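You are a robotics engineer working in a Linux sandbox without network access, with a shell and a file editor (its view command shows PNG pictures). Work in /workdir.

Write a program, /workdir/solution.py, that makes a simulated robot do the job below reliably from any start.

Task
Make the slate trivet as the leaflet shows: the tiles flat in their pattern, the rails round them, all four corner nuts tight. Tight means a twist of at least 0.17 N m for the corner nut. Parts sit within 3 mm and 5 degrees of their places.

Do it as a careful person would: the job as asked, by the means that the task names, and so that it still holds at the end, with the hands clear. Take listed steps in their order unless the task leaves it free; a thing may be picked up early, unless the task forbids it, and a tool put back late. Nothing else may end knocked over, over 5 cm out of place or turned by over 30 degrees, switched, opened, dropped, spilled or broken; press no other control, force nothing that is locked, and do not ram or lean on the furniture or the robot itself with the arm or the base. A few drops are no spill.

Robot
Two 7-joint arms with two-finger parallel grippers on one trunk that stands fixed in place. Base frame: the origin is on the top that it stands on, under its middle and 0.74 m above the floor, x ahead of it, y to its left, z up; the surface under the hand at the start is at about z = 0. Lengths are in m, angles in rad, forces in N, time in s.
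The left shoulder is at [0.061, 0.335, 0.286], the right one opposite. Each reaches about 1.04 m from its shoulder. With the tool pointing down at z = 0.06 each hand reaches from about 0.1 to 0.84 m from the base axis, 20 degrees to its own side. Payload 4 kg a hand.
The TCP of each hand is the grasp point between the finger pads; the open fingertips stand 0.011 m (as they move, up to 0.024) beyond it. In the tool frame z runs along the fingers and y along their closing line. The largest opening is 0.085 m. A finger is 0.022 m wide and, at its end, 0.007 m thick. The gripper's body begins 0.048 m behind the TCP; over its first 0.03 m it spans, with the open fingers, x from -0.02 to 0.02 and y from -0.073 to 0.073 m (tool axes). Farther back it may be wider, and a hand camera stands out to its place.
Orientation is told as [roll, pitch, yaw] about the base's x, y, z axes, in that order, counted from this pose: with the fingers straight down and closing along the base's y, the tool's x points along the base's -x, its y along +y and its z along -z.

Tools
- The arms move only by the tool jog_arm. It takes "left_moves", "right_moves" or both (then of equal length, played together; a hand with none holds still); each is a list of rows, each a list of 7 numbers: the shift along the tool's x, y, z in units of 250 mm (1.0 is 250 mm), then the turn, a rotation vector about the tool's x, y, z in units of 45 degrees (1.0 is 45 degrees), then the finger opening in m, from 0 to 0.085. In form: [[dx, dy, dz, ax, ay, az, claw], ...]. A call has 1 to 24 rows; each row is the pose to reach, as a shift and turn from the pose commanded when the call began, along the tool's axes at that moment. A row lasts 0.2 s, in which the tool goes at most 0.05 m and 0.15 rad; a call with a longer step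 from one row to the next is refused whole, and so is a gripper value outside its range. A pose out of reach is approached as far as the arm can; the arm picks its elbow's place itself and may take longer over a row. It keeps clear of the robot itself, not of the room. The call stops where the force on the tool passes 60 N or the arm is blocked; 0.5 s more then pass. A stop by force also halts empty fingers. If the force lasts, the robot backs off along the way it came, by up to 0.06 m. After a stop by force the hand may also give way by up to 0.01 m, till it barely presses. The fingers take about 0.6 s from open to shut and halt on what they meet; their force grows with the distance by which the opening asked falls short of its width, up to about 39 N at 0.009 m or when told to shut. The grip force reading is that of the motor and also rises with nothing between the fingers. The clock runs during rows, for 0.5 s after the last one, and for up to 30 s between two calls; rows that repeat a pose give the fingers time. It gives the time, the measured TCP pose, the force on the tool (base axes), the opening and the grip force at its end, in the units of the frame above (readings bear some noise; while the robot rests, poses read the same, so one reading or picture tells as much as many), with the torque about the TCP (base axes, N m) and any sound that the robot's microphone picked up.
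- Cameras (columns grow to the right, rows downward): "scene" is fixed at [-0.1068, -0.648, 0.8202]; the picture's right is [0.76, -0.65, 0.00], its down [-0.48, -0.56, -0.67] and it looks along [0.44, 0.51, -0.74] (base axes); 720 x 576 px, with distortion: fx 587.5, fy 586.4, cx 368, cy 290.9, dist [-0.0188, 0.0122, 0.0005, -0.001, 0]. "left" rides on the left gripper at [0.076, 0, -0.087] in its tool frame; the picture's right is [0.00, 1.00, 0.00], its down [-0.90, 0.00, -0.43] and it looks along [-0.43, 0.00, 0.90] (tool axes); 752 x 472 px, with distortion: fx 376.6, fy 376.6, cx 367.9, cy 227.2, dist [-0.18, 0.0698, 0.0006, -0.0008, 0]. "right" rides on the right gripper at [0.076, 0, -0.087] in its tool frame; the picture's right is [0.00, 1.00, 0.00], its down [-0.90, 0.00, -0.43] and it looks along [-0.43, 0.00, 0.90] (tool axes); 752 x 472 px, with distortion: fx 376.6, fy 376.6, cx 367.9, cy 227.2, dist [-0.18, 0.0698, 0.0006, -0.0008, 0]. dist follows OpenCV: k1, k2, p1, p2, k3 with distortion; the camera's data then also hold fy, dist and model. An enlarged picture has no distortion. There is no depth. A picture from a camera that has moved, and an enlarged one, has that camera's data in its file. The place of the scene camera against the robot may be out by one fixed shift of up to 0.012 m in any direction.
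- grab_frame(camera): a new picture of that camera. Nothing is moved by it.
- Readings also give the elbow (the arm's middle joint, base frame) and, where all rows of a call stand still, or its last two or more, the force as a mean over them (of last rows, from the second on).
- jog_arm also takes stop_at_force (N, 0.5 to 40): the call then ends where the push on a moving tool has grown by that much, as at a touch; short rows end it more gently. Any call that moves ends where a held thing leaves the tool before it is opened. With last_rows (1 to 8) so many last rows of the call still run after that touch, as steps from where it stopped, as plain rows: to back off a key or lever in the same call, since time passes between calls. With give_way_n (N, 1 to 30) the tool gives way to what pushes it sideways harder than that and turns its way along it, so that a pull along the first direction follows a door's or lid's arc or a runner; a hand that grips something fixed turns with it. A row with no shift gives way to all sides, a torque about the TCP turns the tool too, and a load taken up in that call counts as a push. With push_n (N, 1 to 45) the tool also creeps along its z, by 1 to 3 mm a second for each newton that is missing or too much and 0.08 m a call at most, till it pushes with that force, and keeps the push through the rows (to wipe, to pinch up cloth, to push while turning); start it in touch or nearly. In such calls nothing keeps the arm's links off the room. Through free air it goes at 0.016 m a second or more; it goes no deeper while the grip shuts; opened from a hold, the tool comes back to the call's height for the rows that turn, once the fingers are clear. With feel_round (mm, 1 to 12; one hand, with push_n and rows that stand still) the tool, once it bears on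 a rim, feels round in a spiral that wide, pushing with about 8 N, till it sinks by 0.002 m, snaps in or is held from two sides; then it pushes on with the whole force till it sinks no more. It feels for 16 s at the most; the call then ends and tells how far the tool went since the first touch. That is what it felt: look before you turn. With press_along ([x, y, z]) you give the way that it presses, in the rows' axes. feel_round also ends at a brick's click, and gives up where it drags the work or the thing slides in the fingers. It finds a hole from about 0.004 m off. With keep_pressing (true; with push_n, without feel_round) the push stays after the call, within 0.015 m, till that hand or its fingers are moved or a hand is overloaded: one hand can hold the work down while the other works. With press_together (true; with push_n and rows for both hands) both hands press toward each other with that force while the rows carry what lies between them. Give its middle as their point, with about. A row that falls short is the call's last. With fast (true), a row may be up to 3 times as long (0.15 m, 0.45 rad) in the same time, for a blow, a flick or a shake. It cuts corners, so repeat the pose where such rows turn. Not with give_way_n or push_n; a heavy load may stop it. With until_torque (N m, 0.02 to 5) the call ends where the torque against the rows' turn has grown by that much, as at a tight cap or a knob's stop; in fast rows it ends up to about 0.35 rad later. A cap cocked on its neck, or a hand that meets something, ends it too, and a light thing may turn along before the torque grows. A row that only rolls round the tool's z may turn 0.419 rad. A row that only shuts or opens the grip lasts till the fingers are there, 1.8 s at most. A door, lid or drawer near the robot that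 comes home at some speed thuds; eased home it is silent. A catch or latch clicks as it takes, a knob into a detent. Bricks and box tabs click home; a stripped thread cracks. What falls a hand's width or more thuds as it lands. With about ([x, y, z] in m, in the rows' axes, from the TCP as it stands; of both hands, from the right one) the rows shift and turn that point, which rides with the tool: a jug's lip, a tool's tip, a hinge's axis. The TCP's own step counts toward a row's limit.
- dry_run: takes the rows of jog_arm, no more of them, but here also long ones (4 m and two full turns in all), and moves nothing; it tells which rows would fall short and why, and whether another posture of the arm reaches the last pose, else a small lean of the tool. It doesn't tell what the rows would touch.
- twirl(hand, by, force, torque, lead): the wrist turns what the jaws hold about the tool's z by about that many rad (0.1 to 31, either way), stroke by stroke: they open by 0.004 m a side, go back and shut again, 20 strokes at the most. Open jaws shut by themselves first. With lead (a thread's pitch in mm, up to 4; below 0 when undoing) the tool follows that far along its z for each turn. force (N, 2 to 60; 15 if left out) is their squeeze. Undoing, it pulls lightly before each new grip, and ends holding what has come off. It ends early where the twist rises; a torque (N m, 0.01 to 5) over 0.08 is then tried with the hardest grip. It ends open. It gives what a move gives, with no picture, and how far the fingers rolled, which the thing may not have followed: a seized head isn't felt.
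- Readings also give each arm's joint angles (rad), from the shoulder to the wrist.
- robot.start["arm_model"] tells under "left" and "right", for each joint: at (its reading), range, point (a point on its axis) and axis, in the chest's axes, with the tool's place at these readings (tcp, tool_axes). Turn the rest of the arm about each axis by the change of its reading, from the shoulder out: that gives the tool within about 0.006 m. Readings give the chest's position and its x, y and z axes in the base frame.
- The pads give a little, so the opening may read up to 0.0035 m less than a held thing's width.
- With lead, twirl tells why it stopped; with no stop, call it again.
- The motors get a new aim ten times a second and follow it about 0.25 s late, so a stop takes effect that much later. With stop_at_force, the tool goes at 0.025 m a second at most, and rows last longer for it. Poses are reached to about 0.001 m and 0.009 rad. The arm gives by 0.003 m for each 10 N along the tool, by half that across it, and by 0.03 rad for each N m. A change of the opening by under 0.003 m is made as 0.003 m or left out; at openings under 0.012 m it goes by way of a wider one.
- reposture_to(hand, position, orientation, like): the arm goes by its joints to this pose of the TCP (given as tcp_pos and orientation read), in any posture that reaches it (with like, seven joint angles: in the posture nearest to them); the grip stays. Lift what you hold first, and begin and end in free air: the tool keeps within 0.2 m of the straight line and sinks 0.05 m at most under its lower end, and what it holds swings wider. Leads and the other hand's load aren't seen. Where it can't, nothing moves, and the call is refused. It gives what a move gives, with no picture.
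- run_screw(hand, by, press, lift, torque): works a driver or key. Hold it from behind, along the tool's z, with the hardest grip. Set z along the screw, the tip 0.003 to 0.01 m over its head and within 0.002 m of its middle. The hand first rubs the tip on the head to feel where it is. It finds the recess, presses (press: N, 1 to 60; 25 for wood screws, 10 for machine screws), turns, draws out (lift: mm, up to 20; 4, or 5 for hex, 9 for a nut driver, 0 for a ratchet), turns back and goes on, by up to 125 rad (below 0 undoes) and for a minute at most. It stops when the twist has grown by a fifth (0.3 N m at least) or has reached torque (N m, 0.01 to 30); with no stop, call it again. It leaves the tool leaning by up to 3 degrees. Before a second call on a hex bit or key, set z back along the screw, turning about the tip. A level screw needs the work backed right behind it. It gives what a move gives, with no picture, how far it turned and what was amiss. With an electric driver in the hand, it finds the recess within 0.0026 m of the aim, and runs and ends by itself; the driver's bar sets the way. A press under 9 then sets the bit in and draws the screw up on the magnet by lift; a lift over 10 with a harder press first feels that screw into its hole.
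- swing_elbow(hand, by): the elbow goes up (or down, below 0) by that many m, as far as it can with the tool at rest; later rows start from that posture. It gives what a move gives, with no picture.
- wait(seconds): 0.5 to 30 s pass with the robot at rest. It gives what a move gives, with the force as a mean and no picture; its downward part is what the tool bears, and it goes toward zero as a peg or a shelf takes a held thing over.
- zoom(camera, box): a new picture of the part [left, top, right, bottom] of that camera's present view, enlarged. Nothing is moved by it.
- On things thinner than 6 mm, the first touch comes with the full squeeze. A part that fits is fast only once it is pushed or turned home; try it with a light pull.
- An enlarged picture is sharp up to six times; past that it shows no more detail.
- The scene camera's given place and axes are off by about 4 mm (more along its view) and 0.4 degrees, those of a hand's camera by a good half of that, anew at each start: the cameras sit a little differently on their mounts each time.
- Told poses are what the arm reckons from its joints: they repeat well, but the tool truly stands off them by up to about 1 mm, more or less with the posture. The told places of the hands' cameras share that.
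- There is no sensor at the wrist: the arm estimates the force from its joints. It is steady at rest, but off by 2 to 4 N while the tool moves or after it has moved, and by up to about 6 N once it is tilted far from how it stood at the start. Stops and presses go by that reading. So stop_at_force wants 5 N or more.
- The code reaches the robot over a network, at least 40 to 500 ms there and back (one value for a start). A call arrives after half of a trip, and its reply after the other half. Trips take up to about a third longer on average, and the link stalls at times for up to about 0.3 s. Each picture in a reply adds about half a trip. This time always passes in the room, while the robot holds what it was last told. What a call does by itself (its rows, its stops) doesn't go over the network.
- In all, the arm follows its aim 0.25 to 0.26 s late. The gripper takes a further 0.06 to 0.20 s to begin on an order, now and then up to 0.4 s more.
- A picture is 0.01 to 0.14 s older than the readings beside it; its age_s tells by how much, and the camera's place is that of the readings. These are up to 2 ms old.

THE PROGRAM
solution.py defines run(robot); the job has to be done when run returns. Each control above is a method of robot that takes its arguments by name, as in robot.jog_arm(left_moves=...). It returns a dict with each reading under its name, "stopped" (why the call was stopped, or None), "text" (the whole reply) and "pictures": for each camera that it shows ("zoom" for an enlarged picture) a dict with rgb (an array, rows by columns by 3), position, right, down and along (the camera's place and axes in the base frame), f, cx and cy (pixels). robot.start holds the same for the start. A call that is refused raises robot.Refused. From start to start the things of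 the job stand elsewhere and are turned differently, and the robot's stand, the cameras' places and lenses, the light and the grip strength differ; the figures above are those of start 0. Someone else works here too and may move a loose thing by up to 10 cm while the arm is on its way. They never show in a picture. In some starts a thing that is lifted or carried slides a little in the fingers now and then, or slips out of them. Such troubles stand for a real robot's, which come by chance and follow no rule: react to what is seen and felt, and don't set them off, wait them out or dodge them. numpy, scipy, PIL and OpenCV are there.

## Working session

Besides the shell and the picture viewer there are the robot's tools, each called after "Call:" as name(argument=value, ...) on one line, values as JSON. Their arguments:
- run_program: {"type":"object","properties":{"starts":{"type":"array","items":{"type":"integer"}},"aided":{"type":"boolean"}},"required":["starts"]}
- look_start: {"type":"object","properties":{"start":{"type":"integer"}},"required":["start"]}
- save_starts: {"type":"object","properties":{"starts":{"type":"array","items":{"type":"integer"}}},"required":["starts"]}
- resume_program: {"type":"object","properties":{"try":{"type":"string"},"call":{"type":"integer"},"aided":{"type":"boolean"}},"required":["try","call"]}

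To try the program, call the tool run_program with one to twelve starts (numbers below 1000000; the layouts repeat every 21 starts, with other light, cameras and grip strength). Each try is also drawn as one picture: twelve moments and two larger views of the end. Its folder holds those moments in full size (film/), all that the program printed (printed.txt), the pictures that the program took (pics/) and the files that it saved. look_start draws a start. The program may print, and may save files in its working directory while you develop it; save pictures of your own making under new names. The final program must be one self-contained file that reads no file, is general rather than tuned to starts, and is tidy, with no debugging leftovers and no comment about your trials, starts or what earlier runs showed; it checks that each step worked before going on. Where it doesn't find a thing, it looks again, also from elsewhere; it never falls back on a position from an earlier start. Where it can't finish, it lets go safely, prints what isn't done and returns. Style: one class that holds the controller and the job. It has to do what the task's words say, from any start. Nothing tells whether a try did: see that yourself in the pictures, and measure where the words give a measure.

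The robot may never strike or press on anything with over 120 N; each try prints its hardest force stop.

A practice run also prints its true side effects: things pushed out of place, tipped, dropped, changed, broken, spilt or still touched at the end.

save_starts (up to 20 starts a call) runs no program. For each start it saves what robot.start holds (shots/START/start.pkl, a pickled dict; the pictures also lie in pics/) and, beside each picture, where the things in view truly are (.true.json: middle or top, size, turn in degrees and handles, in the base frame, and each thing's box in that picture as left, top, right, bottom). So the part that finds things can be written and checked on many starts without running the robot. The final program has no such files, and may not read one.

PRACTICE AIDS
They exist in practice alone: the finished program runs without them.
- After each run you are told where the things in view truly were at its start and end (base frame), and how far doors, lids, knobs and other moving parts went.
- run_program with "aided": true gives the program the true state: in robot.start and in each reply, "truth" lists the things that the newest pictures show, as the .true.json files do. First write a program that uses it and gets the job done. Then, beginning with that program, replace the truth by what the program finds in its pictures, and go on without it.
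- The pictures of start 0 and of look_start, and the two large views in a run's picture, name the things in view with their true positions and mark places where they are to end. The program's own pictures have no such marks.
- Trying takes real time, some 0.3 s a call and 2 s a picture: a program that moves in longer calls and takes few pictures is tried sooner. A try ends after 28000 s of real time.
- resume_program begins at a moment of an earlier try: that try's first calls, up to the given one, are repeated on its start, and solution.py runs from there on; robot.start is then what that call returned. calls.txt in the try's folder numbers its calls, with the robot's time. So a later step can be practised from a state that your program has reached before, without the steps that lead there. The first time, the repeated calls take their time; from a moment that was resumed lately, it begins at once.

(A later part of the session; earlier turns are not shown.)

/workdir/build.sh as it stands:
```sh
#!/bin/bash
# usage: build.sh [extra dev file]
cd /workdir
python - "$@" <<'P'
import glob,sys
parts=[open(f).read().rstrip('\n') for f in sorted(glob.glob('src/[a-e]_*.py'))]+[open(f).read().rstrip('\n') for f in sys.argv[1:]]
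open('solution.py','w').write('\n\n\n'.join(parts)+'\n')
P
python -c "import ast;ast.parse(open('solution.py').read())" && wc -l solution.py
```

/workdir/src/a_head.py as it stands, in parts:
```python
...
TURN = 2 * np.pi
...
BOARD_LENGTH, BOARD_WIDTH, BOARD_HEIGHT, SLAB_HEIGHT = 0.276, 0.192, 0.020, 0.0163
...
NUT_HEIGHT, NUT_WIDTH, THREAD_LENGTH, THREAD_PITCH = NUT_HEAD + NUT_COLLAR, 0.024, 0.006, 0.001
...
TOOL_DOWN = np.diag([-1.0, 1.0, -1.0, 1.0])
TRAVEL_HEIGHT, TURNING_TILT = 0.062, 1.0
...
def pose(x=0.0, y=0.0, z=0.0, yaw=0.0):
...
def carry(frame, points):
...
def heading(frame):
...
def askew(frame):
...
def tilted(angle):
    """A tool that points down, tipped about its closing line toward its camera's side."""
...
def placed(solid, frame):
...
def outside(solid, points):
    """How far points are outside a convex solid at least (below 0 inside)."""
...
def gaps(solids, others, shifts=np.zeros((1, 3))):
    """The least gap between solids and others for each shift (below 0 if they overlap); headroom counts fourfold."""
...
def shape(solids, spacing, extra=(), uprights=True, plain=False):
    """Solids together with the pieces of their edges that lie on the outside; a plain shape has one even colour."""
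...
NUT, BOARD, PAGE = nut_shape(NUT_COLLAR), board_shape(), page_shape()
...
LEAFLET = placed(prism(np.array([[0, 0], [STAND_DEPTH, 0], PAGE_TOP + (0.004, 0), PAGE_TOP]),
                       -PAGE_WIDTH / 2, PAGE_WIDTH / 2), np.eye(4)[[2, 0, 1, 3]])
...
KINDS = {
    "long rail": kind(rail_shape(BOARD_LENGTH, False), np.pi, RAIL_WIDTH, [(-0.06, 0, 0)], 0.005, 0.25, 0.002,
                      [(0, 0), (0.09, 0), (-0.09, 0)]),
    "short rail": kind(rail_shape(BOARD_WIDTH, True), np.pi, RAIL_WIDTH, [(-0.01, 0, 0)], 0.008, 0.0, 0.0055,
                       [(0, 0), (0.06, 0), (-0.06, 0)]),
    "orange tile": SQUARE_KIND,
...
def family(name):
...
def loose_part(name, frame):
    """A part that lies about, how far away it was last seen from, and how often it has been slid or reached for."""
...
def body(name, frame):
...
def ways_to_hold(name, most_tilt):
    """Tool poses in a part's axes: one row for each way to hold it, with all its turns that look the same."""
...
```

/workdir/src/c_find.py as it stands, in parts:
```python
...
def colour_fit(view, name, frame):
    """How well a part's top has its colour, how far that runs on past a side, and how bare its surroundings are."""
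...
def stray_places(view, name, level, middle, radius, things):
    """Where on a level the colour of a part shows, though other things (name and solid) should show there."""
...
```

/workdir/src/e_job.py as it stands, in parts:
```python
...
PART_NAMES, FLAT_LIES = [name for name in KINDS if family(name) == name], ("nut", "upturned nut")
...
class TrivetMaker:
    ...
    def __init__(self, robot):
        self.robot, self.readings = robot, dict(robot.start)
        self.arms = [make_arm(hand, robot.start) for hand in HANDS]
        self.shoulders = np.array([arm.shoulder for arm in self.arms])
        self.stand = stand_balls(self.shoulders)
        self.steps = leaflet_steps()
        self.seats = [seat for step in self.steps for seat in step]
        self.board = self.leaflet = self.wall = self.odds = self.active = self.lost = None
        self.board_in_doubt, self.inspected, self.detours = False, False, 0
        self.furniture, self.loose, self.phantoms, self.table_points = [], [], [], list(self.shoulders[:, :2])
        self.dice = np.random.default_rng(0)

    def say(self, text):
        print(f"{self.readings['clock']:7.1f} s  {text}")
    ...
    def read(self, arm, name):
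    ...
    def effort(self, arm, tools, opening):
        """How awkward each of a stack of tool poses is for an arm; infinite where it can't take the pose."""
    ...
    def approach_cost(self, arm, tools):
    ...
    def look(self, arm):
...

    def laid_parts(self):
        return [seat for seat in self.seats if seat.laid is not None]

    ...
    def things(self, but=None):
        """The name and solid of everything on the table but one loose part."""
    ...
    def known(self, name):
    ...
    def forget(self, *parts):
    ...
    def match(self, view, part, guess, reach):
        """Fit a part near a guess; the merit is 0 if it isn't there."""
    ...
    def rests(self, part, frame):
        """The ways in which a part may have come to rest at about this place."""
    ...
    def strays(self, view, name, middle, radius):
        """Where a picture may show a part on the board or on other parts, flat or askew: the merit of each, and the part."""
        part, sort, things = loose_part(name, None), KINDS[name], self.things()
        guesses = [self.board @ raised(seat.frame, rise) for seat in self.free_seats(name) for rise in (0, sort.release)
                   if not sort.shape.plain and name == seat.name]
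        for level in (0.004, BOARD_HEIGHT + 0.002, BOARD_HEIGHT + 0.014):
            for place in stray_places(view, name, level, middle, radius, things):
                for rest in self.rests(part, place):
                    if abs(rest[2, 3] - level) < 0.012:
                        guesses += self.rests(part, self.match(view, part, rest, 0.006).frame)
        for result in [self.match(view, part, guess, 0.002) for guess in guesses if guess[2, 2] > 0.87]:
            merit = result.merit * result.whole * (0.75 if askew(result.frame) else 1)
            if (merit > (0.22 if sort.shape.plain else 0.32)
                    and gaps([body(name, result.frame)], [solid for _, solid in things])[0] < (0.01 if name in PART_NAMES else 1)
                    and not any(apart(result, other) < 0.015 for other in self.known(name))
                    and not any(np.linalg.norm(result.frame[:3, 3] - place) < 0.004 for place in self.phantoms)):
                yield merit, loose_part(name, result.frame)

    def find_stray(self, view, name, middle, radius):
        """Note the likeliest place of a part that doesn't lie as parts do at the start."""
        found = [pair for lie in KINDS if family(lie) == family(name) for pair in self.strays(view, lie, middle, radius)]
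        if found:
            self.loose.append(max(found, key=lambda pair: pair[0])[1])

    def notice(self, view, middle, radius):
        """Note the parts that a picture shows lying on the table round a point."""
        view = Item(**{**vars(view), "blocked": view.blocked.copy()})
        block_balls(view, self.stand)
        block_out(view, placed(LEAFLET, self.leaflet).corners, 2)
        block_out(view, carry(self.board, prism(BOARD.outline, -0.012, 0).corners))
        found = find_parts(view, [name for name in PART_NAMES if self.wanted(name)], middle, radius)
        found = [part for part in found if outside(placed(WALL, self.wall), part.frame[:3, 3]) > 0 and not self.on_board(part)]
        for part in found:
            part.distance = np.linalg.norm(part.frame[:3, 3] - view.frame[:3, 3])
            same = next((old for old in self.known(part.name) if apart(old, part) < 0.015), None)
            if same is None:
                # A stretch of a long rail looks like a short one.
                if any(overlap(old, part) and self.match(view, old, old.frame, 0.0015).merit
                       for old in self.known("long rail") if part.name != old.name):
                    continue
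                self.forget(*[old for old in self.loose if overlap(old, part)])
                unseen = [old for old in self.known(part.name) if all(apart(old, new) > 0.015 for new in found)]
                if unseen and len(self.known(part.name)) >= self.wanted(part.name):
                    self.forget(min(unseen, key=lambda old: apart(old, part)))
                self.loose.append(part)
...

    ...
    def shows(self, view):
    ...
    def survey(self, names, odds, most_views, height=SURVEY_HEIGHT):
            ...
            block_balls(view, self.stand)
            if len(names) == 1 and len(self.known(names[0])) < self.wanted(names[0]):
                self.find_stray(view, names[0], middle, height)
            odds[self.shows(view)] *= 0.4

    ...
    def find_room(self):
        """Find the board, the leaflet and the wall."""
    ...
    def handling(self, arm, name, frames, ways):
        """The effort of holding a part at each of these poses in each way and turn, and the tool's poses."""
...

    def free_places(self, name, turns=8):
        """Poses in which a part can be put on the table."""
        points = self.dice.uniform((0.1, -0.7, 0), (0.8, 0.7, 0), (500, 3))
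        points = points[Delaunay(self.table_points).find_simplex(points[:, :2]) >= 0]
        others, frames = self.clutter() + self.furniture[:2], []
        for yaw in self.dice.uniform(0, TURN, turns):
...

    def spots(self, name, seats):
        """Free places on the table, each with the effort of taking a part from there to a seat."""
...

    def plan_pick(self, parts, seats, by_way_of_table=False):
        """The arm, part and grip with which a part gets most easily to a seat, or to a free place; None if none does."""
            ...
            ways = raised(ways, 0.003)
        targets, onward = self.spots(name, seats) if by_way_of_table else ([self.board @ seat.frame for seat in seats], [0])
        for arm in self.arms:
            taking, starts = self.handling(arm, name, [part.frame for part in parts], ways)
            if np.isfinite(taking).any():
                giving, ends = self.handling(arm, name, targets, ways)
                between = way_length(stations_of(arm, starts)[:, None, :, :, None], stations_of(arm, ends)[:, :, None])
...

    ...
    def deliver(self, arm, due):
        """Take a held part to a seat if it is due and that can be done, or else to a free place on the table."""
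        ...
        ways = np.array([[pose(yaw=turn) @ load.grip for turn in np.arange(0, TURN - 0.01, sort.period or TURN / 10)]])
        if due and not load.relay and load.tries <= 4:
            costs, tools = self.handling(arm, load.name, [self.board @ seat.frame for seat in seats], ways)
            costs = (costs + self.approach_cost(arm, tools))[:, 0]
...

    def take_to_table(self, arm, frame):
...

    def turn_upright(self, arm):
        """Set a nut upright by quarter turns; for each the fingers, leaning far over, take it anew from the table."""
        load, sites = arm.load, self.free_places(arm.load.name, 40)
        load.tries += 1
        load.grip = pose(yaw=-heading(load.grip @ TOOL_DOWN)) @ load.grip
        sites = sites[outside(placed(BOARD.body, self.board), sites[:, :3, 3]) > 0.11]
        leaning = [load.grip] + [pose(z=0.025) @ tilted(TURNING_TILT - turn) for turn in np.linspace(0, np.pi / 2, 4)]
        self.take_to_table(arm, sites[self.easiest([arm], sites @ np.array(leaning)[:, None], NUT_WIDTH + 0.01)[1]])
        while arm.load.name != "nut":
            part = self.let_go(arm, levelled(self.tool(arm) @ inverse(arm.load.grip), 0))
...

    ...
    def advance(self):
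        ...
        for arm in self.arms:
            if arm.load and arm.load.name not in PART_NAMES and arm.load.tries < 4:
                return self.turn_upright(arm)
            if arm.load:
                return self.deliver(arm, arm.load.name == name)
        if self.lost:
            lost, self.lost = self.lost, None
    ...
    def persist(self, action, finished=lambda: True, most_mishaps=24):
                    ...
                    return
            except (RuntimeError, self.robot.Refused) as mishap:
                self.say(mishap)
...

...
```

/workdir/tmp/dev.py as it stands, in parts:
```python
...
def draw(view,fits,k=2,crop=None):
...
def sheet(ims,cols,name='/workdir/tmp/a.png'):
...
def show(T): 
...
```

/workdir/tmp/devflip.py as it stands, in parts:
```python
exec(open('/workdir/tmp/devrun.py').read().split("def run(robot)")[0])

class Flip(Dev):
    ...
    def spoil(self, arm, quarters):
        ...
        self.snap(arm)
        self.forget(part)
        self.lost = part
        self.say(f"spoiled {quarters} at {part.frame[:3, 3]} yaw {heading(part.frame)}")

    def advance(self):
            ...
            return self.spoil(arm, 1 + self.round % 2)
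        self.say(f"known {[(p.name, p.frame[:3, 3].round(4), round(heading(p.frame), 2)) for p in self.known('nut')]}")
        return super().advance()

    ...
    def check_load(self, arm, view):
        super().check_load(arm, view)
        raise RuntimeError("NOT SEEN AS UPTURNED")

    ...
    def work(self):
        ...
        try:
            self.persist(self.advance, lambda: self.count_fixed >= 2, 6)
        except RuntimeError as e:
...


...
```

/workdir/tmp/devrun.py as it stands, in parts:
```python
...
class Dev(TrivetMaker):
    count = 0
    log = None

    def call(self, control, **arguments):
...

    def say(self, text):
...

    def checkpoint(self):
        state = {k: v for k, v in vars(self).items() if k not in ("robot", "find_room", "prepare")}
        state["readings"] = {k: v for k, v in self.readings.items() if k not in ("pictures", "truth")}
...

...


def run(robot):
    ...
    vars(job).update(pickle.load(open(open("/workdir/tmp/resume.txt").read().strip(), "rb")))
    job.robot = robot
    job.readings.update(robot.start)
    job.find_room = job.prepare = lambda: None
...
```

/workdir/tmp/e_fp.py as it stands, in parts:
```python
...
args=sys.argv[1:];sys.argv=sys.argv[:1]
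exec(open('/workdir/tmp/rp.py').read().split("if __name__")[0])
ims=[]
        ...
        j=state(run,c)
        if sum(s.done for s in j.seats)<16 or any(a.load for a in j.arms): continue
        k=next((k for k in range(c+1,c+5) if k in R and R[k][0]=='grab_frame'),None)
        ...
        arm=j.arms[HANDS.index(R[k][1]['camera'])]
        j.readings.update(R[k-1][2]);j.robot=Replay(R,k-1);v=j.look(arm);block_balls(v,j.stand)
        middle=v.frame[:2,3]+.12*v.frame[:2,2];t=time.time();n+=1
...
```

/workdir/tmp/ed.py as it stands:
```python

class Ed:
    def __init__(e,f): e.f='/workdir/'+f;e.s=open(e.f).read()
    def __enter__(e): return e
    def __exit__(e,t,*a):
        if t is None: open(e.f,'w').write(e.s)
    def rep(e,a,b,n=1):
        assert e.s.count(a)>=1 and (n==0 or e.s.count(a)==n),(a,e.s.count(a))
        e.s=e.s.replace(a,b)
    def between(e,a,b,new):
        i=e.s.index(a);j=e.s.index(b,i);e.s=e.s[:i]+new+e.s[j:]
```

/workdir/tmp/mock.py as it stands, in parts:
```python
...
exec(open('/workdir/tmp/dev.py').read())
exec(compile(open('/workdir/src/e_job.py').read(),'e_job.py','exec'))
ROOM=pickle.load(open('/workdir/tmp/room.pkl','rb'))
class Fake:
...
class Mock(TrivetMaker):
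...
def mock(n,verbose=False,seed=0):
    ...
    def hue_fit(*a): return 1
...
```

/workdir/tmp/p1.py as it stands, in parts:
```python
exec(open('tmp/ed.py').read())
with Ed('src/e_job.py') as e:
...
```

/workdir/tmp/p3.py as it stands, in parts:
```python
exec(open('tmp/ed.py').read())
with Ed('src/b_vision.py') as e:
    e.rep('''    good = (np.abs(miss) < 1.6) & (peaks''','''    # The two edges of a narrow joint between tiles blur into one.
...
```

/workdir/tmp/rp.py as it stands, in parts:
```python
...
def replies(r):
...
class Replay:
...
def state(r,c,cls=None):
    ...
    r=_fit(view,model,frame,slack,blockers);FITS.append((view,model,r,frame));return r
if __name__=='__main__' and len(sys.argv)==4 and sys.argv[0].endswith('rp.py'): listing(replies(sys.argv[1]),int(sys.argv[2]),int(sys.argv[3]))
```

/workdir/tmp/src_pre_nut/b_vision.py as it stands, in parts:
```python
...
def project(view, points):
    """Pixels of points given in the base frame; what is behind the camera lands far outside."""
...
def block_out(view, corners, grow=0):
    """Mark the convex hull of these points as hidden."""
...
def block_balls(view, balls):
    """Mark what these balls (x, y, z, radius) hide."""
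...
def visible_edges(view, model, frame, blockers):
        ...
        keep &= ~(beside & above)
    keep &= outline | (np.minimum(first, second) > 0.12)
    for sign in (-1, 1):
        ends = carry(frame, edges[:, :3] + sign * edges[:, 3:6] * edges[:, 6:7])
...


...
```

View /workdir/tmp/a.png

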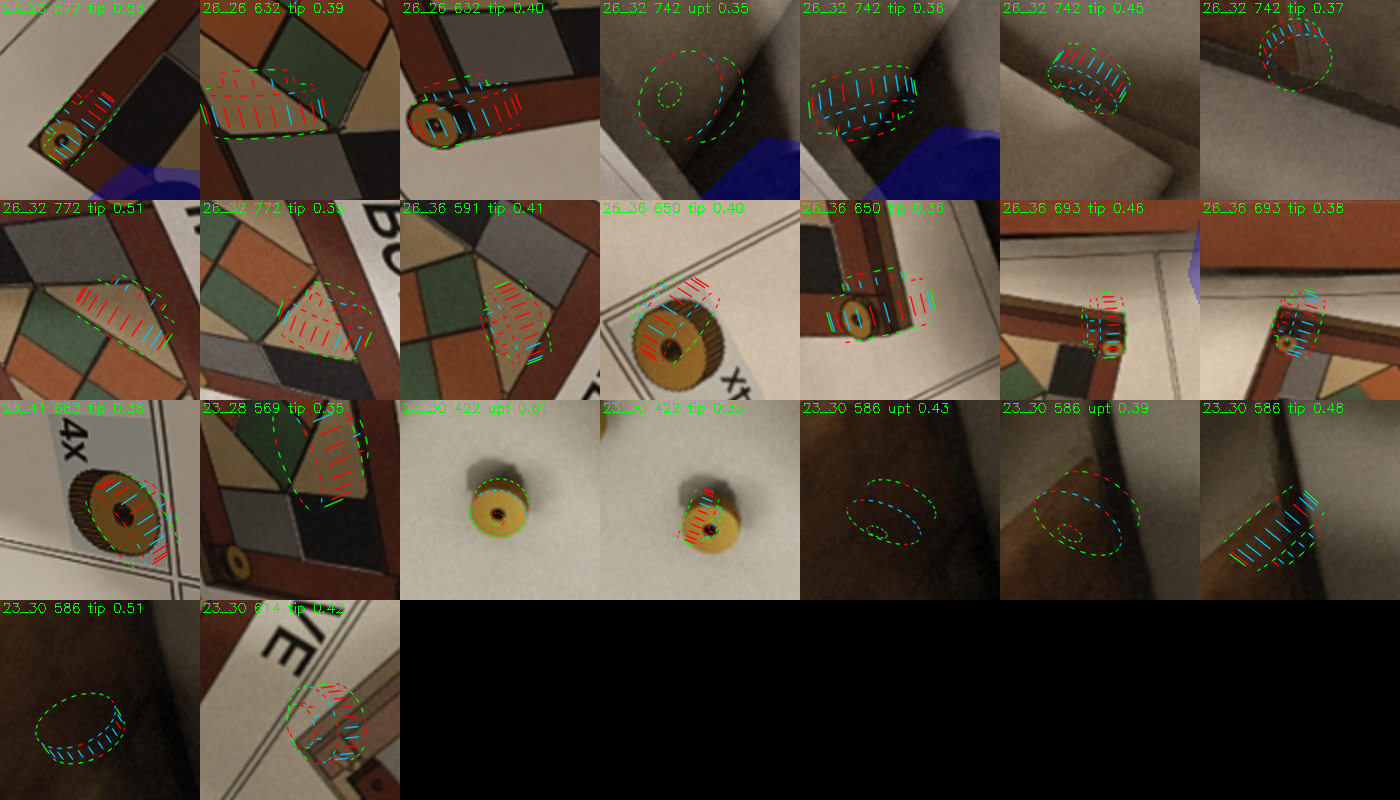

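```bash
cd /workdir; python - <<'E'
exec(open('tmp/ed.py').read())
with Ed('src/b_vision.py') as e:
    e.rep("    keep &= outline | (np.minimum(first, second) > 0.12)\n","    keep &= outline | ((np.minimum(first, second) > 0.12) & ((edges[:, 7:10] * edges[:, 10:13]).sum(1) < 0.8))\n")
with Ed('src/e_job.py') as e:
    e.rep('''            merit = result.merit * result.whole * (0.75 if askew(result.frame) else 1)
            if (merit > (0.22 if sort.shape.plain else 0.32)
                    and gaps([body(name, result.frame)], [solid for _, solid in things])[0] < (0.01 if name in PART_NAMES else 1)
''','''            merit = result.merit * result.whole * (0.75 if askew(result.frame) else 1)
            touching = gaps([body(name, result.frame)], [solid for _, solid in things])[0] < 0.01
            fallen_over = name not in PART_NAMES and result.share > 0.8 and colour_fit(view, name, result.frame)[2] > 0.7
            if (merit > (0.22 if sort.shape.plain else 0.32) and (touching or fallen_over)
''')
    e.rep('''        """Where a picture may show a part on the board or on other parts, flat or askew: the merit of each, and the part."""''',
          '''        """Where a picture may show a part that lies on others or has fallen over: each time its merit, and the part."""''')
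    e.rep('''        found = [pair for lie in KINDS if family(lie) == family(name) for pair in self.strays(view, lie, middle, radius)]
''','''        view = self.masked(view)
        found = [pair for lie in KINDS if family(lie) == family(name) for pair in self.strays(view, lie, middle, radius)]
''')
    e.rep('''        view = Item(**{**vars(view), "blocked": view.blocked.copy()})
        block_balls(view, self.stand)
        block_out(view, placed(LEAFLET, self.leaflet).corners, 2)
        block_out(view, carry(self.board''','''        view = self.masked(view)
        block_out(view, carry(self.board''')
    e.rep('''    def laid_parts(self):''','''    def masked(self, view):
        """A view without the robot's stand and the leaflet, whose drawings look like parts."""
        view = Item(**{**vars(view), "blocked": view.blocked.copy()})
        block_balls(view, self.stand)
        block_out(view, placed(LEAFLET, self.leaflet).corners, 2)
        return view

    def laid_parts(self):''')
    e.rep('''            block_balls(view, self.stand)
            if len(names) == 1''','''            if len(names) == 1''')
    e.rep("odds[self.shows(view)] *= 0.4","odds[self.shows(self.masked(view))] *= 0.4")
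s=open('tmp/e_fp.py').read().replace("v=j.look(arm);block_balls(v,j.stand)","v=j.masked(j.look(arm))").replace("if sum(s.done for s in j.seats)<16 or","if sum(s.done for s in j.seats)<16 or").replace("class","class")
s=s.replace("ims=[]\n","ims=[]\n__main__.Flip=Dev\n",1)
open('tmp/e_fp.py','w').write(s)
E
export OMP_NUM_THREADS=1 OPENBLAS_NUM_THREADS=1; python tmp/e_fp.py 26_26 26_32 26_36 > tmp/o1.txt 2>&1 & python tmp/e_fp.py 27_1 26_41 23_28 23_30 26_39 > tmp/o2.txt 2>&1; wait; cat tmp/o1.txt tmp/o2.txt | cut -c1-150
```

```text
26_26 10 views, 2.3 s each
26_32 645 tipped nut 0.32 [-103.7 83.6 16.0 | 0.00 0.00 105.19] [346 192]
26_32 810 tipped nut 0.35 [-18.1 -39.3 12.0 | -0.11 0.11 -137.87] [431 110]
26_32 810 tipped nut 0.32 [-17.9 -39.6 12.0 | -0.10 0.11 -136.13] [431 109]
26_32 10 views, 2.7 s each
26_36 591 tipped nut 0.36 [-151.5 -89.3 -19.7 | -0.00 0.07 6.45] [357 240]
26_36 8 views, 2.4 s each
27_1 67 upturned nut 0.88 [-425.1 -23.4 -20.0 | 0.00 0.00 -86.88] [396 203]
27_1 67 upturned nut 0.88 [-425.1 -23.4 -20.0 | 0.00 0.00 -86.88] [396 203]
27_1 67 tipped nut 0.37 [-427.0 -27.3 -20.0 | 0.00 0.00 103.96] [392 200]
27_1 153 upturned nut 0.45 [21.1 261.8 -20.0 | -0.00 0.00 -86.88] [246 225]
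27_1 8 views, 2.1 s each
26_41 9 views, 2.6 s each
23_28 10 views, 2.7 s each
23_30 422 upturned nut 0.61 [109.4 385.0 -19.8 | -0.11 0.01 -88.78] [310 274]
23_30 654 tipped nut 0.34 [21.8 31.9 12.0 | -0.05 0.04 -44.08] [382  94]
23_30 12 views, 2.2 s each
26_39 14 views, 3.3 s each
```

```bash
cd /workdir; cat > tmp/e_tip.py <<'E'
exec(open('/workdir/tmp/rp.py').read().split("if __name__")[0])
__main__.Flip=Dev
R=replies('27_1');ims=[]
for k in (123,126,128):
    j=state('27_1',123);arm=j.arms[1];j.readings.update(R[k-1][2]);j.robot=Replay(R,k-1);v=j.masked(j.look(arm))
    for turn in (0,np.pi):
        part=loose_part('tipped nut',pose(.1985,.0847,0,-.67+turn));r=j.match(v,part,part.frame,.002)
        print(k,turn,'merit %.2f share %.2f whole %.2f support %.2f'%(r.merit,r.share,r.whole,r.support),colour_fit(v,part.name,r.frame),hue_fit(v,part.name,r.frame),show(r.frame))
        x,y=project(v,r.frame[:3,3]).astype(int);ims.append(draw(v,[r],5,(x-40,y-40,x+40,y+40)))
    print([show(p) for p in stray_places(v,'tipped nut',.004,v.frame[:2,3]+.12*v.frame[:2,2],.2,j.things())])
    print([(m,show(p.frame)) for m,p in j.strays(v,'tipped nut',v.frame[:2,3]+.12*v.frame[:2,2],.2)])
sheet(ims,4)
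E
python tmp/e_tip.py
```

```text
123 0 merit 0.62 share 0.76 whole 1.00 support 0.64 (np.float64(1.0), np.float64(0.0), np.float64(0.7565088123083115)) 1.0 [196.2 85.3 -0.0 | 0.00 -0.00 -37.47]
123 3.141592653589793 merit 0.71 share 0.85 whole 1.00 support 0.77 (np.float64(0.9168025820683211), np.float64(0.0), np.float64(0.7857061475515366)) 0.9168025820683211 [196.3 85.3 -0.0 | 0.00 0.00 142.49]
['[191.2 87.5 4.0 | 0.00 0.00 -144.00]', '[325.2 69.5 4.0 | 0.00 0.00 0.00]', '[321.2 13.5 4.0 | 0.00 0.00 0.00]', '[327.2 129.5 4.0 | 0.00 0.00 0.00]']
[]
126 0 merit 0.52 share 0.81 whole 1.00 support 0.58 (np.float64(0.875), np.float64(0.0), np.float64(1.0)) 0.875 [198.6 84.9 -0.0 | 0.00 0.00 -38.46]
126 3.141592653589793 merit 0.74 share 1.00 whole 1.00 support 0.82 (np.float64(0.8744724224011103), np.float64(0.0), np.float64(1.0)) 0.8744724224011103 [198.6 85.0 -0.0 | -0.00 0.00 141.13]
['[201.8 85.6 4.0 | 0.00 0.00 -48.00]', '[353.8 -124.4 4.0 | 0.00 0.00 -96.00]', '[153.8 -20.4 4.0 | 0.00 0.00 0.00]', '[133.8 47.6 4.0 | 0.00 0.00 0.00]']
[]
128 0 merit 0.61 share 0.68 whole 1.00 support 0.63 (np.float64(0.9978287061055502), np.float64(0.0), np.float64(0.9662600022095901)) 0.9978287061055502 [197.1 84.7 0.0 | -0.00 0.00 -39.29]
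128 3.141592653589793 merit 0.70 share 0.92 whole 1.00 support 0.76 (np.float64(0.9144196003675461), np.float64(0.0), np.float64(1.0)) 0.9144196003675461 [197.1 84.7 0.0 | 0.00 0.00 140.81]
['[194.8 85.9 4.0 | 0.00 0.00 144.00]', '[342.8 127.9 4.0 | 0.00 0.00 0.00]', '[338.8 43.9 4.0 | 0.00 0.00 0.00]', '[332.8 -54.1 4.0 | 0.00 0.00 0.00]']
[(np.float64(0.6890283418616971), '[197.1 84.7 0.0 | -0.00 -0.00 140.72]')]
```

View /workdir/tmp/a.png

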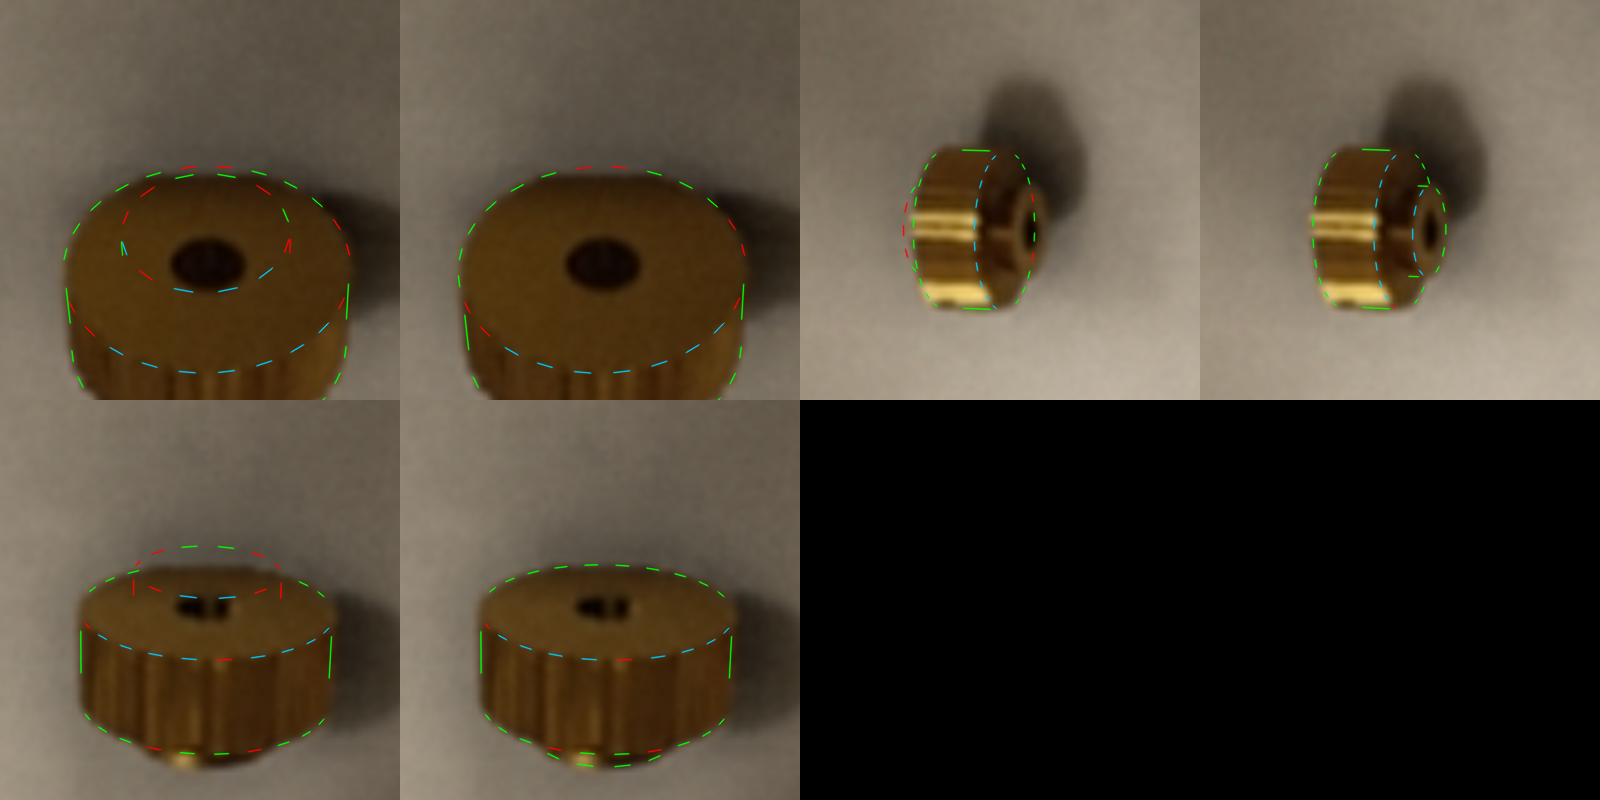

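```bash
cd /workdir; python - <<'E'
exec(open('tmp/ed.py').read())
with Ed('src/e_job.py') as e:
    e.rep('''        for level in (0.004, BOARD_HEIGHT + 0.002, BOARD_HEIGHT + 0.014):
            for place in stray_places(view, name, level, middle, radius, things):
                for rest in self.rests(part, place):
''','''        # Its patch of colour tells little of how a nut on its rim is turned.
        turns, least = (8, 0.48) if name == "tipped nut" else (1, 0.22 if sort.shape.plain else 0.32)
        for level in (0.004, BOARD_HEIGHT + 0.002, BOARD_HEIGHT + 0.014):
            for place, turn in itertools.product(stray_places(view, name, level, middle, radius, things), range(turns)):
                for rest in self.rests(part, place @ pose(yaw=turn * TURN / turns)):
''')
    e.rep("if (merit > (0.22 if sort.shape.plain else 0.32) and (touching","if (merit > least and (touching")
E
export OMP_NUM_THREADS=1 OPENBLAS_NUM_THREADS=1; python tmp/e_fp.py 26_26 26_32 26_36 26_41 > tmp/o1.txt 2>&1 & python tmp/e_fp.py 27_1  23_28 23_30 26_39 > tmp/o2.txt 2>&1; wait; cat tmp/o1.txt tmp/o2.txt | cut -c1-150
```

```text
26_26 10 views, 9.6 s each
26_32 10 views, 10.1 s each
26_36 8 views, 6.7 s each
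26_41 9 views, 8.7 s each
27_1 67 upturned nut 0.88 [-425.1 -23.4 -20.0 | 0.00 0.00 -86.88] [396 203]
27_1 67 upturned nut 0.88 [-425.1 -23.4 -20.0 | 0.00 0.00 -86.88] [396 203]
27_1 126 tipped nut 0.75 [72.0 251.0 -20.0 | -0.00 0.00 54.24] [216 171]
27_1 153 upturned nut 0.45 [21.1 261.8 -20.0 | -0.00 0.00 -86.88] [246 225]
27_1 8 views, 4.5 s each
23_28 10 views, 8.8 s each
23_30 422 upturned nut 0.61 [109.4 385.0 -19.8 | -0.11 0.01 -88.78] [310 274]
23_30 12 views, 5.2 s each
26_39 14 views, 10.8 s each
```

```bash
cd /workdir; python - <<'E'
exec(open('tmp/ed.py').read())
with Ed('tmp/devflip.py') as e:
    e.rep('''        self.forget(part)
        self.lost = part
''','''        if self.round != 1:
            self.forget(part)
            self.lost = part
''')
    e.rep('''        raise RuntimeError("NOT SEEN AS UPTURNED")''','''        self.say(f"in hand: {arm.load.name}")
        if arm.load.name == "nut":
            raise RuntimeError("NOT SEEN AS UPTURNED")''')
    e.rep("self.count_fixed >= 2","self.count_fixed >= 4")
    e.rep('''        self.say(f"known {[(p.name, p.frame[:3, 3].round(4), round(heading(p.frame), 2)) for p in self.known('nut')]}")''',
    '''        self.say(f"known {[(p.name, p.frame[:3, 3].round(4), round(float(heading(p.frame)), 2)) for p in self.known('nut') if p.name != 'nut']}")''')
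with Ed('tmp/devrun.py') as e:
    e.rep("    log = None\n","    detours = 0\n")
E
./build.sh tmp/devflip.py
```

```text
2349 solution.py
```

Call:
run_program(starts=[3,7])

```text
start 3: the program ran to its end; ended at 146 s after 74 calls; force stops 0; side effects: trivet nut1 is still touched; picture: runs/028_start3/film.png
truly, at the start (base frame, m): trivet board middle [0.437, 0.022, 0.025], turned -90.0 degrees; long rail middle [0.177, 0.003, 0.008], turned -91.0 degrees; short rail middle [0.451, 0.224, 0.008], turned 9.0 degrees; long rail middle [0.26, -0.078, 0.008], turned -96.0 degrees; short rail middle [0.642, -0.383, 0.008], turned 107.0 degrees; orange square tile middle [0.15, 0.288, 0.006], turned 77.0 degrees; orange square tile middle [0.367, -0.479, 0.006], turned 168.0 degrees; green square tile middle [0.236, -0.37, 0.006], turned 99.0 degrees; green square tile middle [0.494, 0.343, 0.006], turned -86.0 degrees; beige corner tile middle [0.638, 0.271, 0.006], turned -89.0 degrees; beige corner tile middle [0.361, -0.235, 0.006], turned -161.0 degrees; beige corner tile middle [0.457, -0.269, 0.006], turned -102.0 degrees; beige corner tile middle [0.409, 0.502, 0.006], turned 164.0 degrees; black end tile middle [0.135, -0.217, 0.006], turned 112.0 degrees; grey end tile middle [0.271, 0.212, 0.006], turned -38.0 degrees; grey end tile middle [0.35, 0.363, 0.006], turned 174.0 degrees
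truly, at the end (base frame, m): trivet board middle [0.437, 0.022, 0.025], turned -90.0 degrees; long rail middle [0.177, 0.003, 0.008], turned -91.0 degrees; short rail middle [0.451, 0.224, 0.008], turned 9.0 degrees; long rail middle [0.26, -0.078, 0.008], turned -96.0 degrees; short rail middle [0.642, -0.383, 0.008], turned 107.0 degrees; orange square tile middle [0.15, 0.288, 0.006], turned 77.0 degrees; orange square tile middle [0.367, -0.479, 0.006], turned 168.0 degrees; green square tile middle [0.236, -0.37, 0.006], turned 99.0 degrees; green square tile middle [0.494, 0.343, 0.006], turned -86.0 degrees; beige corner tile middle [0.638, 0.271, 0.006], turned -89.0 degrees; beige corner tile middle [0.361, -0.235, 0.006], turned -161.0 degrees; beige corner tile middle [0.457, -0.269, 0.006], turned -102.0 degrees; beige corner tile middle [0.409, 0.502, 0.006], turned 164.0 degrees; black end tile middle [0.135, -0.217, 0.006], turned 112.0 degrees; grey end tile middle [0.271, 0.212, 0.006], turned -38.0 degrees; grey end tile middle [0.35, 0.363, 0.006], turned 174.0 degrees
  111.4 s  [42] no hand can get there
  113.9 s  [44] known []
  116.2 s  [46] in hand: nut
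  116.2 s  [46] NOT SEEN AS UPTURNED
  117.8 s  [47] known []
  118.6 s  [49] in hand: nut
  118.6 s  [49] NOT SEEN AS UPTURNED
  120.2 s  [50] known []
  121.0 s  [52] in hand: nut
  121.0 s  [52] NOT SEEN AS UPTURNED
  122.6 s  [53] known []
  123.5 s  [55] in hand: nut
  123.5 s  [55] NOT SEEN AS UPTURNED
  125.1 s  [56] known []
  133.3 s  [63] known []
  139.8 s  [68] known []
  141.9 s  [70] in hand: nut
  141.9 s  [70] NOT SEEN AS UPTURNED
  143.5 s  [71] known []
  144.3 s  [73] in hand: nut
  144.3 s  [73] NOT SEEN AS UPTURNED
  144.3 s  [73] too much has gone wrong with this step

start 7: the program ran to its end; ended at 527 s after 275 calls; force stops 0; side effects: none; picture: runs/028_start7/film.png
truly, at the start (base frame, m): trivet board middle [0.449, -0.117, 0.025], turned -45.0 degrees; long rail middle [0.329, -0.257, 0.008], turned -52.0 degrees; short rail middle [0.261, -0.061, 0.008], turned 43.0 degrees; long rail middle [0.214, -0.349, 0.008], turned -46.0 degrees; short rail middle [0.56, -0.24, 0.008], turned -135.0 degrees; orange square tile middle [-0.023, -0.105, 0.006], turned 88.0 degrees; orange square tile middle [0.695, -0.413, 0.006], turned -8.0 degrees; green square tile middle [0.448, -0.408, 0.006], turned -155.0 degrees; green square tile middle [0.14, 0.209, 0.006], turned 108.0 degrees; beige corner tile middle [0.281, 0.083, 0.006], turned -13.0 degrees; beige corner tile middle [0.655, -0.563, 0.006], turned -132.0 degrees; beige corner tile middle [0.641, -0.325, 0.006], turned -169.0 degrees; beige corner tile middle [0.335, 0.208, 0.006], turned 0.0 degrees; black end tile middle [0.785, -0.486, 0.006], turned -83.0 degrees; grey end tile middle [0.025, 0.167, 0.006], turned -72.0 degrees; grey end tile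 middle [0.099, 0.03, 0.006], turned 42.0 degrees
truly, at the end (base frame, m): trivet board middle [0.449, -0.117, 0.025], turned -45.0 degrees; long rail middle [0.329, -0.257, 0.008], turned -52.0 degrees; short rail middle [0.261, -0.061, 0.008], turned 43.0 degrees; long rail middle [0.214, -0.349, 0.008], turned -46.0 degrees; short rail middle [0.56, -0.24, 0.008], turned -135.0 degrees; orange square tile middle [-0.023, -0.105, 0.006], turned 88.0 degrees; orange square tile middle [0.695, -0.413, 0.006], turned -8.0 degrees; green square tile middle [0.448, -0.408, 0.006], turned -155.0 degrees; green square tile middle [0.14, 0.209, 0.006], turned 108.0 degrees; beige corner tile middle [0.281, 0.083, 0.006], turned -13.0 degrees; beige corner tile middle [0.655, -0.563, 0.006], turned -132.0 degrees; beige corner tile middle [0.641, -0.325, 0.006], turned -169.0 degrees; beige corner tile middle [0.335, 0.208, 0.006], turned 0.0 degrees; black end tile middle [0.785, -0.486, 0.006], turned -83.0 degrees; grey end tile middle [0.025, 0.167, 0.006], turned -72.0 degrees; grey end tile middle [0.099, 0.03, 0.006], turned 42.0 degrees
  195.6 s  [80] spoiled 2 at [ 0.55734508 -0.43307547  0.        ] yaw 1.5066531148651097
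  195.6 s  [80] known []
  204.0 s  [85] known []
  206.8 s  [87] in hand: upturned nut
  206.8 s  [87] the nut in the fingers is upside down
  208.9 s  [88] known []
  211.7 s  [90] in hand: upturned nut
  250.4 s  [113] turned upright
  285.3 s  [136] spoiled 1 at [ 0.56038352 -0.45097275  0.        ] yaw 1.6527092490143906
  285.3 s  [136] known []
  287.7 s  [138] known [('tipped nut', array([ 0.5608, -0.4518, -0.    ]), -1.49)]
  305.1 s  [144] known []
  332.0 s  [160] turned upright
  384.9 s  [196] spoiled 2 at [ 0.53966355 -0.48823209  0.        ] yaw -1.7736718013807065
  384.9 s  [196] known []
  387.5 s  [198] known [('upturned nut', array([ 0.5386, -0.4895,  0.    ]), -0.0)]
  401.6 s  [203] known []
  403.7 s  [205] in hand: upturned nut
  443.2 s  [227] turned upright
  477.4 s  [251] spoiled 1 at [ 0.59279708 -0.47937785  0.        ] yaw -2.247294679155511
  477.4 s  [251] known []
  480.0 s  [253] known [('tipped nut', array([ 0.5916, -0.4782,  0.    ]), 0.95)]
  499.6 s  [259] known []
  524.6 s  [274] turned upright
```

```bash
cd /workdir; python - <<'E'
exec(open('tmp/ed.py').read())
with Ed('src/e_job.py') as e:
    e.rep('''    def free_places(self, name, turns=8):
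        """Poses in which a part can be put on the table."""
        points = self.dice.uniform((0.1, -0.7, 0), (0.8, 0.7, 0), (500, 3))
        points = points[Delaunay(self.table_points).find_simplex(points[:, :2]) >= 0]
''','''    def free_places(self, name, turns=8, off_board=0.0):
        """Poses in which a part can be put on the table, at least this far from the board."""
        points = self.dice.uniform((0.1, -0.7, 0), (0.8, 0.7, 0), (500, 3))
        points = points[(Delaunay(self.table_points).find_simplex(points[:, :2]) >= 0)
                        & (outside(placed(BOARD.body, self.board), points) > off_board)]
''')
    e.rep("self.free_places(arm.load.name, 40)","self.free_places(arm.load.name, 40, 0.11)")
    e.rep('''        sites = sites[outside(placed(BOARD.body, self.board), sites[:, :3, 3]) > 0.11]
''','')
    e.rep("except (RuntimeError, self.robot.Refused)","except self.troubles",0)
    e.rep('''        self.dice = np.random.default_rng(0)

''','''        self.dice, self.troubles = np.random.default_rng(0), (RuntimeError, ValueError, robot.Refused)

''')
with Ed('tmp/devrun.py') as e:
    e.rep('("robot", "find_room", "prepare")','("robot", "find_room", "prepare", "troubles")')
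    e.rep("    job.robot = robot\n","    job.robot, job.troubles = robot, (RuntimeError, ValueError, robot.Refused)\n")
E
cat > tmp/e_site.py <<'E'
import sys
args=sys.argv[1:];sys.argv=sys.argv[:1]
exec(open('/workdir/tmp/mock.py').read().split("if __name__")[0])
for n in range(20):
    r=Fake(n);j=Mock(r);j.find_room();j.table_points+=[p.frame[:2,3] for p in r.parts];j.loose=[loose_part('nut',p.frame) for p in r.parts if p.name=='nut'][:3]
    sites=j.free_places('upturned nut',40,.11);leaning=[TOOL_DOWN@pose(z=-.026)]+[pose(z=0.025) @ tilted(TURNING_TILT - turn) for turn in np.linspace(0, np.pi / 2, 4)]
    out=[]
    for arm in j.arms:
        c=j.effort(arm,sites@np.array(leaning)[:,None],.034).max(0);out.append('%s %d feasible, %d<15, best %.0f'%(arm.hand,np.isfinite(c).sum(),(c<15).sum(),c.min()))
    print(n,len(sites),out)
E
python tmp/e_site.py; grep -n "nut" runs/026_start39/printed.txt; ls runs/026_start39/state | sort -n | tr '\n' ' ' | cut -c200-
```

```text
0 357 ['left 39 feasible, 33<15, best 10', 'right 49 feasible, 43<15, best 10']
1 374 ['left 62 feasible, 59<15, best 10', 'right 31 feasible, 22<15, best 10']
2 344 ['left 5 feasible, 4<15, best 10', 'right 33 feasible, 28<15, best 10']
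3 376 ['left 64 feasible, 62<15, best 10', 'right 27 feasible, 20<15, best 10']
4 373 ['left 47 feasible, 45<15, best 10', 'right 43 feasible, 28<15, best 10']
5 371 ['left 56 feasible, 51<15, best 10', 'right 5 feasible, 1<15, best 14']
6 368 ['left 58 feasible, 53<15, best 10', 'right 21 feasible, 17<15, best 10']
7 370 ['left 0 feasible, 0<15, best inf', 'right 67 feasible, 53<15, best 10']
8 358 ['left 63 feasible, 54<15, best 10', 'right 13 feasible, 12<15, best 10']
9 351 ['left 38 feasible, 31<15, best 10', 'right 14 feasible, 12<15, best 10']
10 346 ['left 42 feasible, 41<15, best 10', 'right 9 feasible, 5<15, best 10']
11 367 ['left 0 feasible, 0<15, best inf', 'right 54 feasible, 49<15, best 10']
12 351 ['left 31 feasible, 21<15, best 10', 'right 33 feasible, 24<15, best 10']
13 357 ['left 0 feasible, 0<15, best inf', 'right 67 feasible, 58<15, best 10']
14 354 ['left 22 feasible, 16<15, best 10', 'right 31 feasible, 28<15, best 10']
15 376 ['left 48 feasible, 41<15, best 10', 'right 15 feasible, 4<15, best 10']
16 358 ['left 30 feasible, 26<15, best 10', 'right 60 feasible, 46<15, best 10']
17 355 ['left 51 feasible, 45<15, best 10', 'right 23 feasible, 16<15, best 10']
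18 379 ['left 1 feasible, 0<15, best 18', 'right 54 feasible, 44<15, best 10']
19 358 ['left 60 feasible, 51<15, best 10', 'right 25 feasible, 20<15, best 10']
23:  742.4 s  [458] the nut slipped out of the right hand
24:  780.9 s  [481] nut laid, 2.4 mm and 0.0 degrees off
25: 1062.8 s  [534] the nut isn't tight yet (-4.7 mm above the rail)
26: 1348.3 s  [587] nut as tight as the hardest grip gets it
27: 1371.0 s  [603] nut laid, 1.3 mm and 0.0 degrees off
28: 1601.1 s  [644] nut tight
29: 1626.2 s  [665] nut laid, 1.2 mm and 0.0 degrees off
30: 1837.4 s  [703] nut tight
31: 1881.3 s  [732] nut laid, 0.5 mm and 0.0 degrees off
32: 2094.8 s  [772] nut tight
235.pkl 241.pkl 248.pkl 260.pkl 266.pkl 273.pkl 278.pkl 286.pkl 291.pkl 296.pkl 304.pkl 309.pkl 315.pkl 320.pkl 327.pkl 332.pkl 339.pkl 342.pkl 344.pkl 349.pkl 359.pkl 365.pkl 371.pkl 386.pkl 391.pkl 393.pkl 398.pkl 412.pkl 416.pkl 418.pkl 420.pkl 425.pkl 432.pkl 434.pkl 436.pkl 441.pkl 444.pkl 446.pkl 448.pkl 452.pkl 457.pkl 462.pkl 467.pkl 472.pkl 481.pkl 535.pkl 587.pkl 592.pkl 603.pkl 644.pkl 649.pkl 665.pkl 703.pkl 709.pkl 716.pkl 721.pkl 732.pkl 772.pkl 774.pkl 776.pkl 
```

```bash
cd /workdir; python - <<'E'
exec(open('tmp/ed.py').read())
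with Ed('src/e_job.py') as e:
    e.between('''    def spots(self, name, seats):''','''    def plan_pick(''','''    def turning_sites(self, arm):
        """Places on the table where a hand can lean far enough both ways to turn a nut over, the easiest first."""
        sites = self.free_places("nut", 40, 0.11)
        tools = sites @ np.array([[pose(z=0.025) @ tilted(TURNING_TILT - turn)] for turn in np.linspace(0, np.pi / 2, 4)])
        costs = self.effort(arm, tools, NUT_WIDTH + 0.01).max(0) + self.approach_cost(arm, tools[2])
        return list(sites[np.argsort(costs)[:np.isfinite(costs).sum()]])

    def targets(self, arm, name, seats):
        """Where an arm would take a part: to these seats, or, if it is a nut that has fallen over, to a site for turning it."""
        return [self.board @ seat.frame for seat in seats] if name in PART_NAMES else self.turning_sites(arm)[:1]

    def spots(self, name, seats):
        """Free places on the table, each with the effort of taking a part on from there."""
        frames, ways = self.free_places(name), ways_to_hold(name, KINDS[name].tilt)
        onward = np.full(len(frames), np.inf)
        for arm in self.arms:
            if targets := self.targets(arm, name, seats):
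                taking = self.handling(arm, name, frames, ways)[0].min(2)
                giving = self.handling(arm, name, targets, ways)[0].min((0, 2))
                onward = np.minimum(onward, (taking + giving).min(1))
        return frames, onward

''')
    e.rep('''        targets, onward = self.spots(name, seats) if by_way_of_table else ([self.board @ seat.frame for seat in seats], [0])
        for arm in self.arms:
            taking, starts = self.handling(arm, name, [part.frame for part in parts], ways)
            if np.isfinite(taking).any():
''','''        spots, onward = self.spots(name, seats) if by_way_of_table else ([], [0])
        for arm in self.arms:
            targets = spots if by_way_of_table else self.targets(arm, name, seats)
            taking, starts = self.handling(arm, name, [part.frame for part in parts], ways)
            if len(targets) and np.isfinite(taking).any():
''')
    e.rep('''        if due and not load.relay and load.tries <= 4:
''','''        due = due and load.tries <= 4
        if due and load.name not in PART_NAMES:
            for site in self.turning_sites(arm):
                return self.turn_upright(arm, site)
        elif due and not load.relay:
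''')
    e.between('''    def turn_upright(self, arm):''','''        while arm.load.name != "nut":''','''    def turn_upright(self, arm, site):
        """Set a nut upright by quarter turns; for each the fingers, leaning far over, take it anew from the table."""
        arm.load.grip = pose(yaw=-heading(arm.load.grip @ TOOL_DOWN)) @ arm.load.grip
        self.take_to_table(arm, site)
''')
    e.rep('''            if arm.load and arm.load.name not in PART_NAMES and arm.load.tries < 4:
                return self.turn_upright(arm)
            if arm.load:
                return self.deliver(arm, arm.load.name == name)
''','''            if arm.load:
                return self.deliver(arm, family(arm.load.name) == name)
''')
    e.rep('''            for site in self.turning_sites(arm):
                return self.turn_upright(arm, site)
''','''            if sites := self.turning_sites(arm):
                return self.turn_upright(arm, sites[0])
''')
with Ed('tmp/devflip.py') as e:
    e.rep('''    def turn_upright(self, arm):
        super().turn_upright(arm)''','''    def turn_upright(self, arm, site):
        super().turn_upright(arm, site)''')
E
./build.sh tmp/devrun.py; echo /workdir/runs/026_start39/state/481.pkl > tmp/resume.txt
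```

```text
2318 solution.py
```

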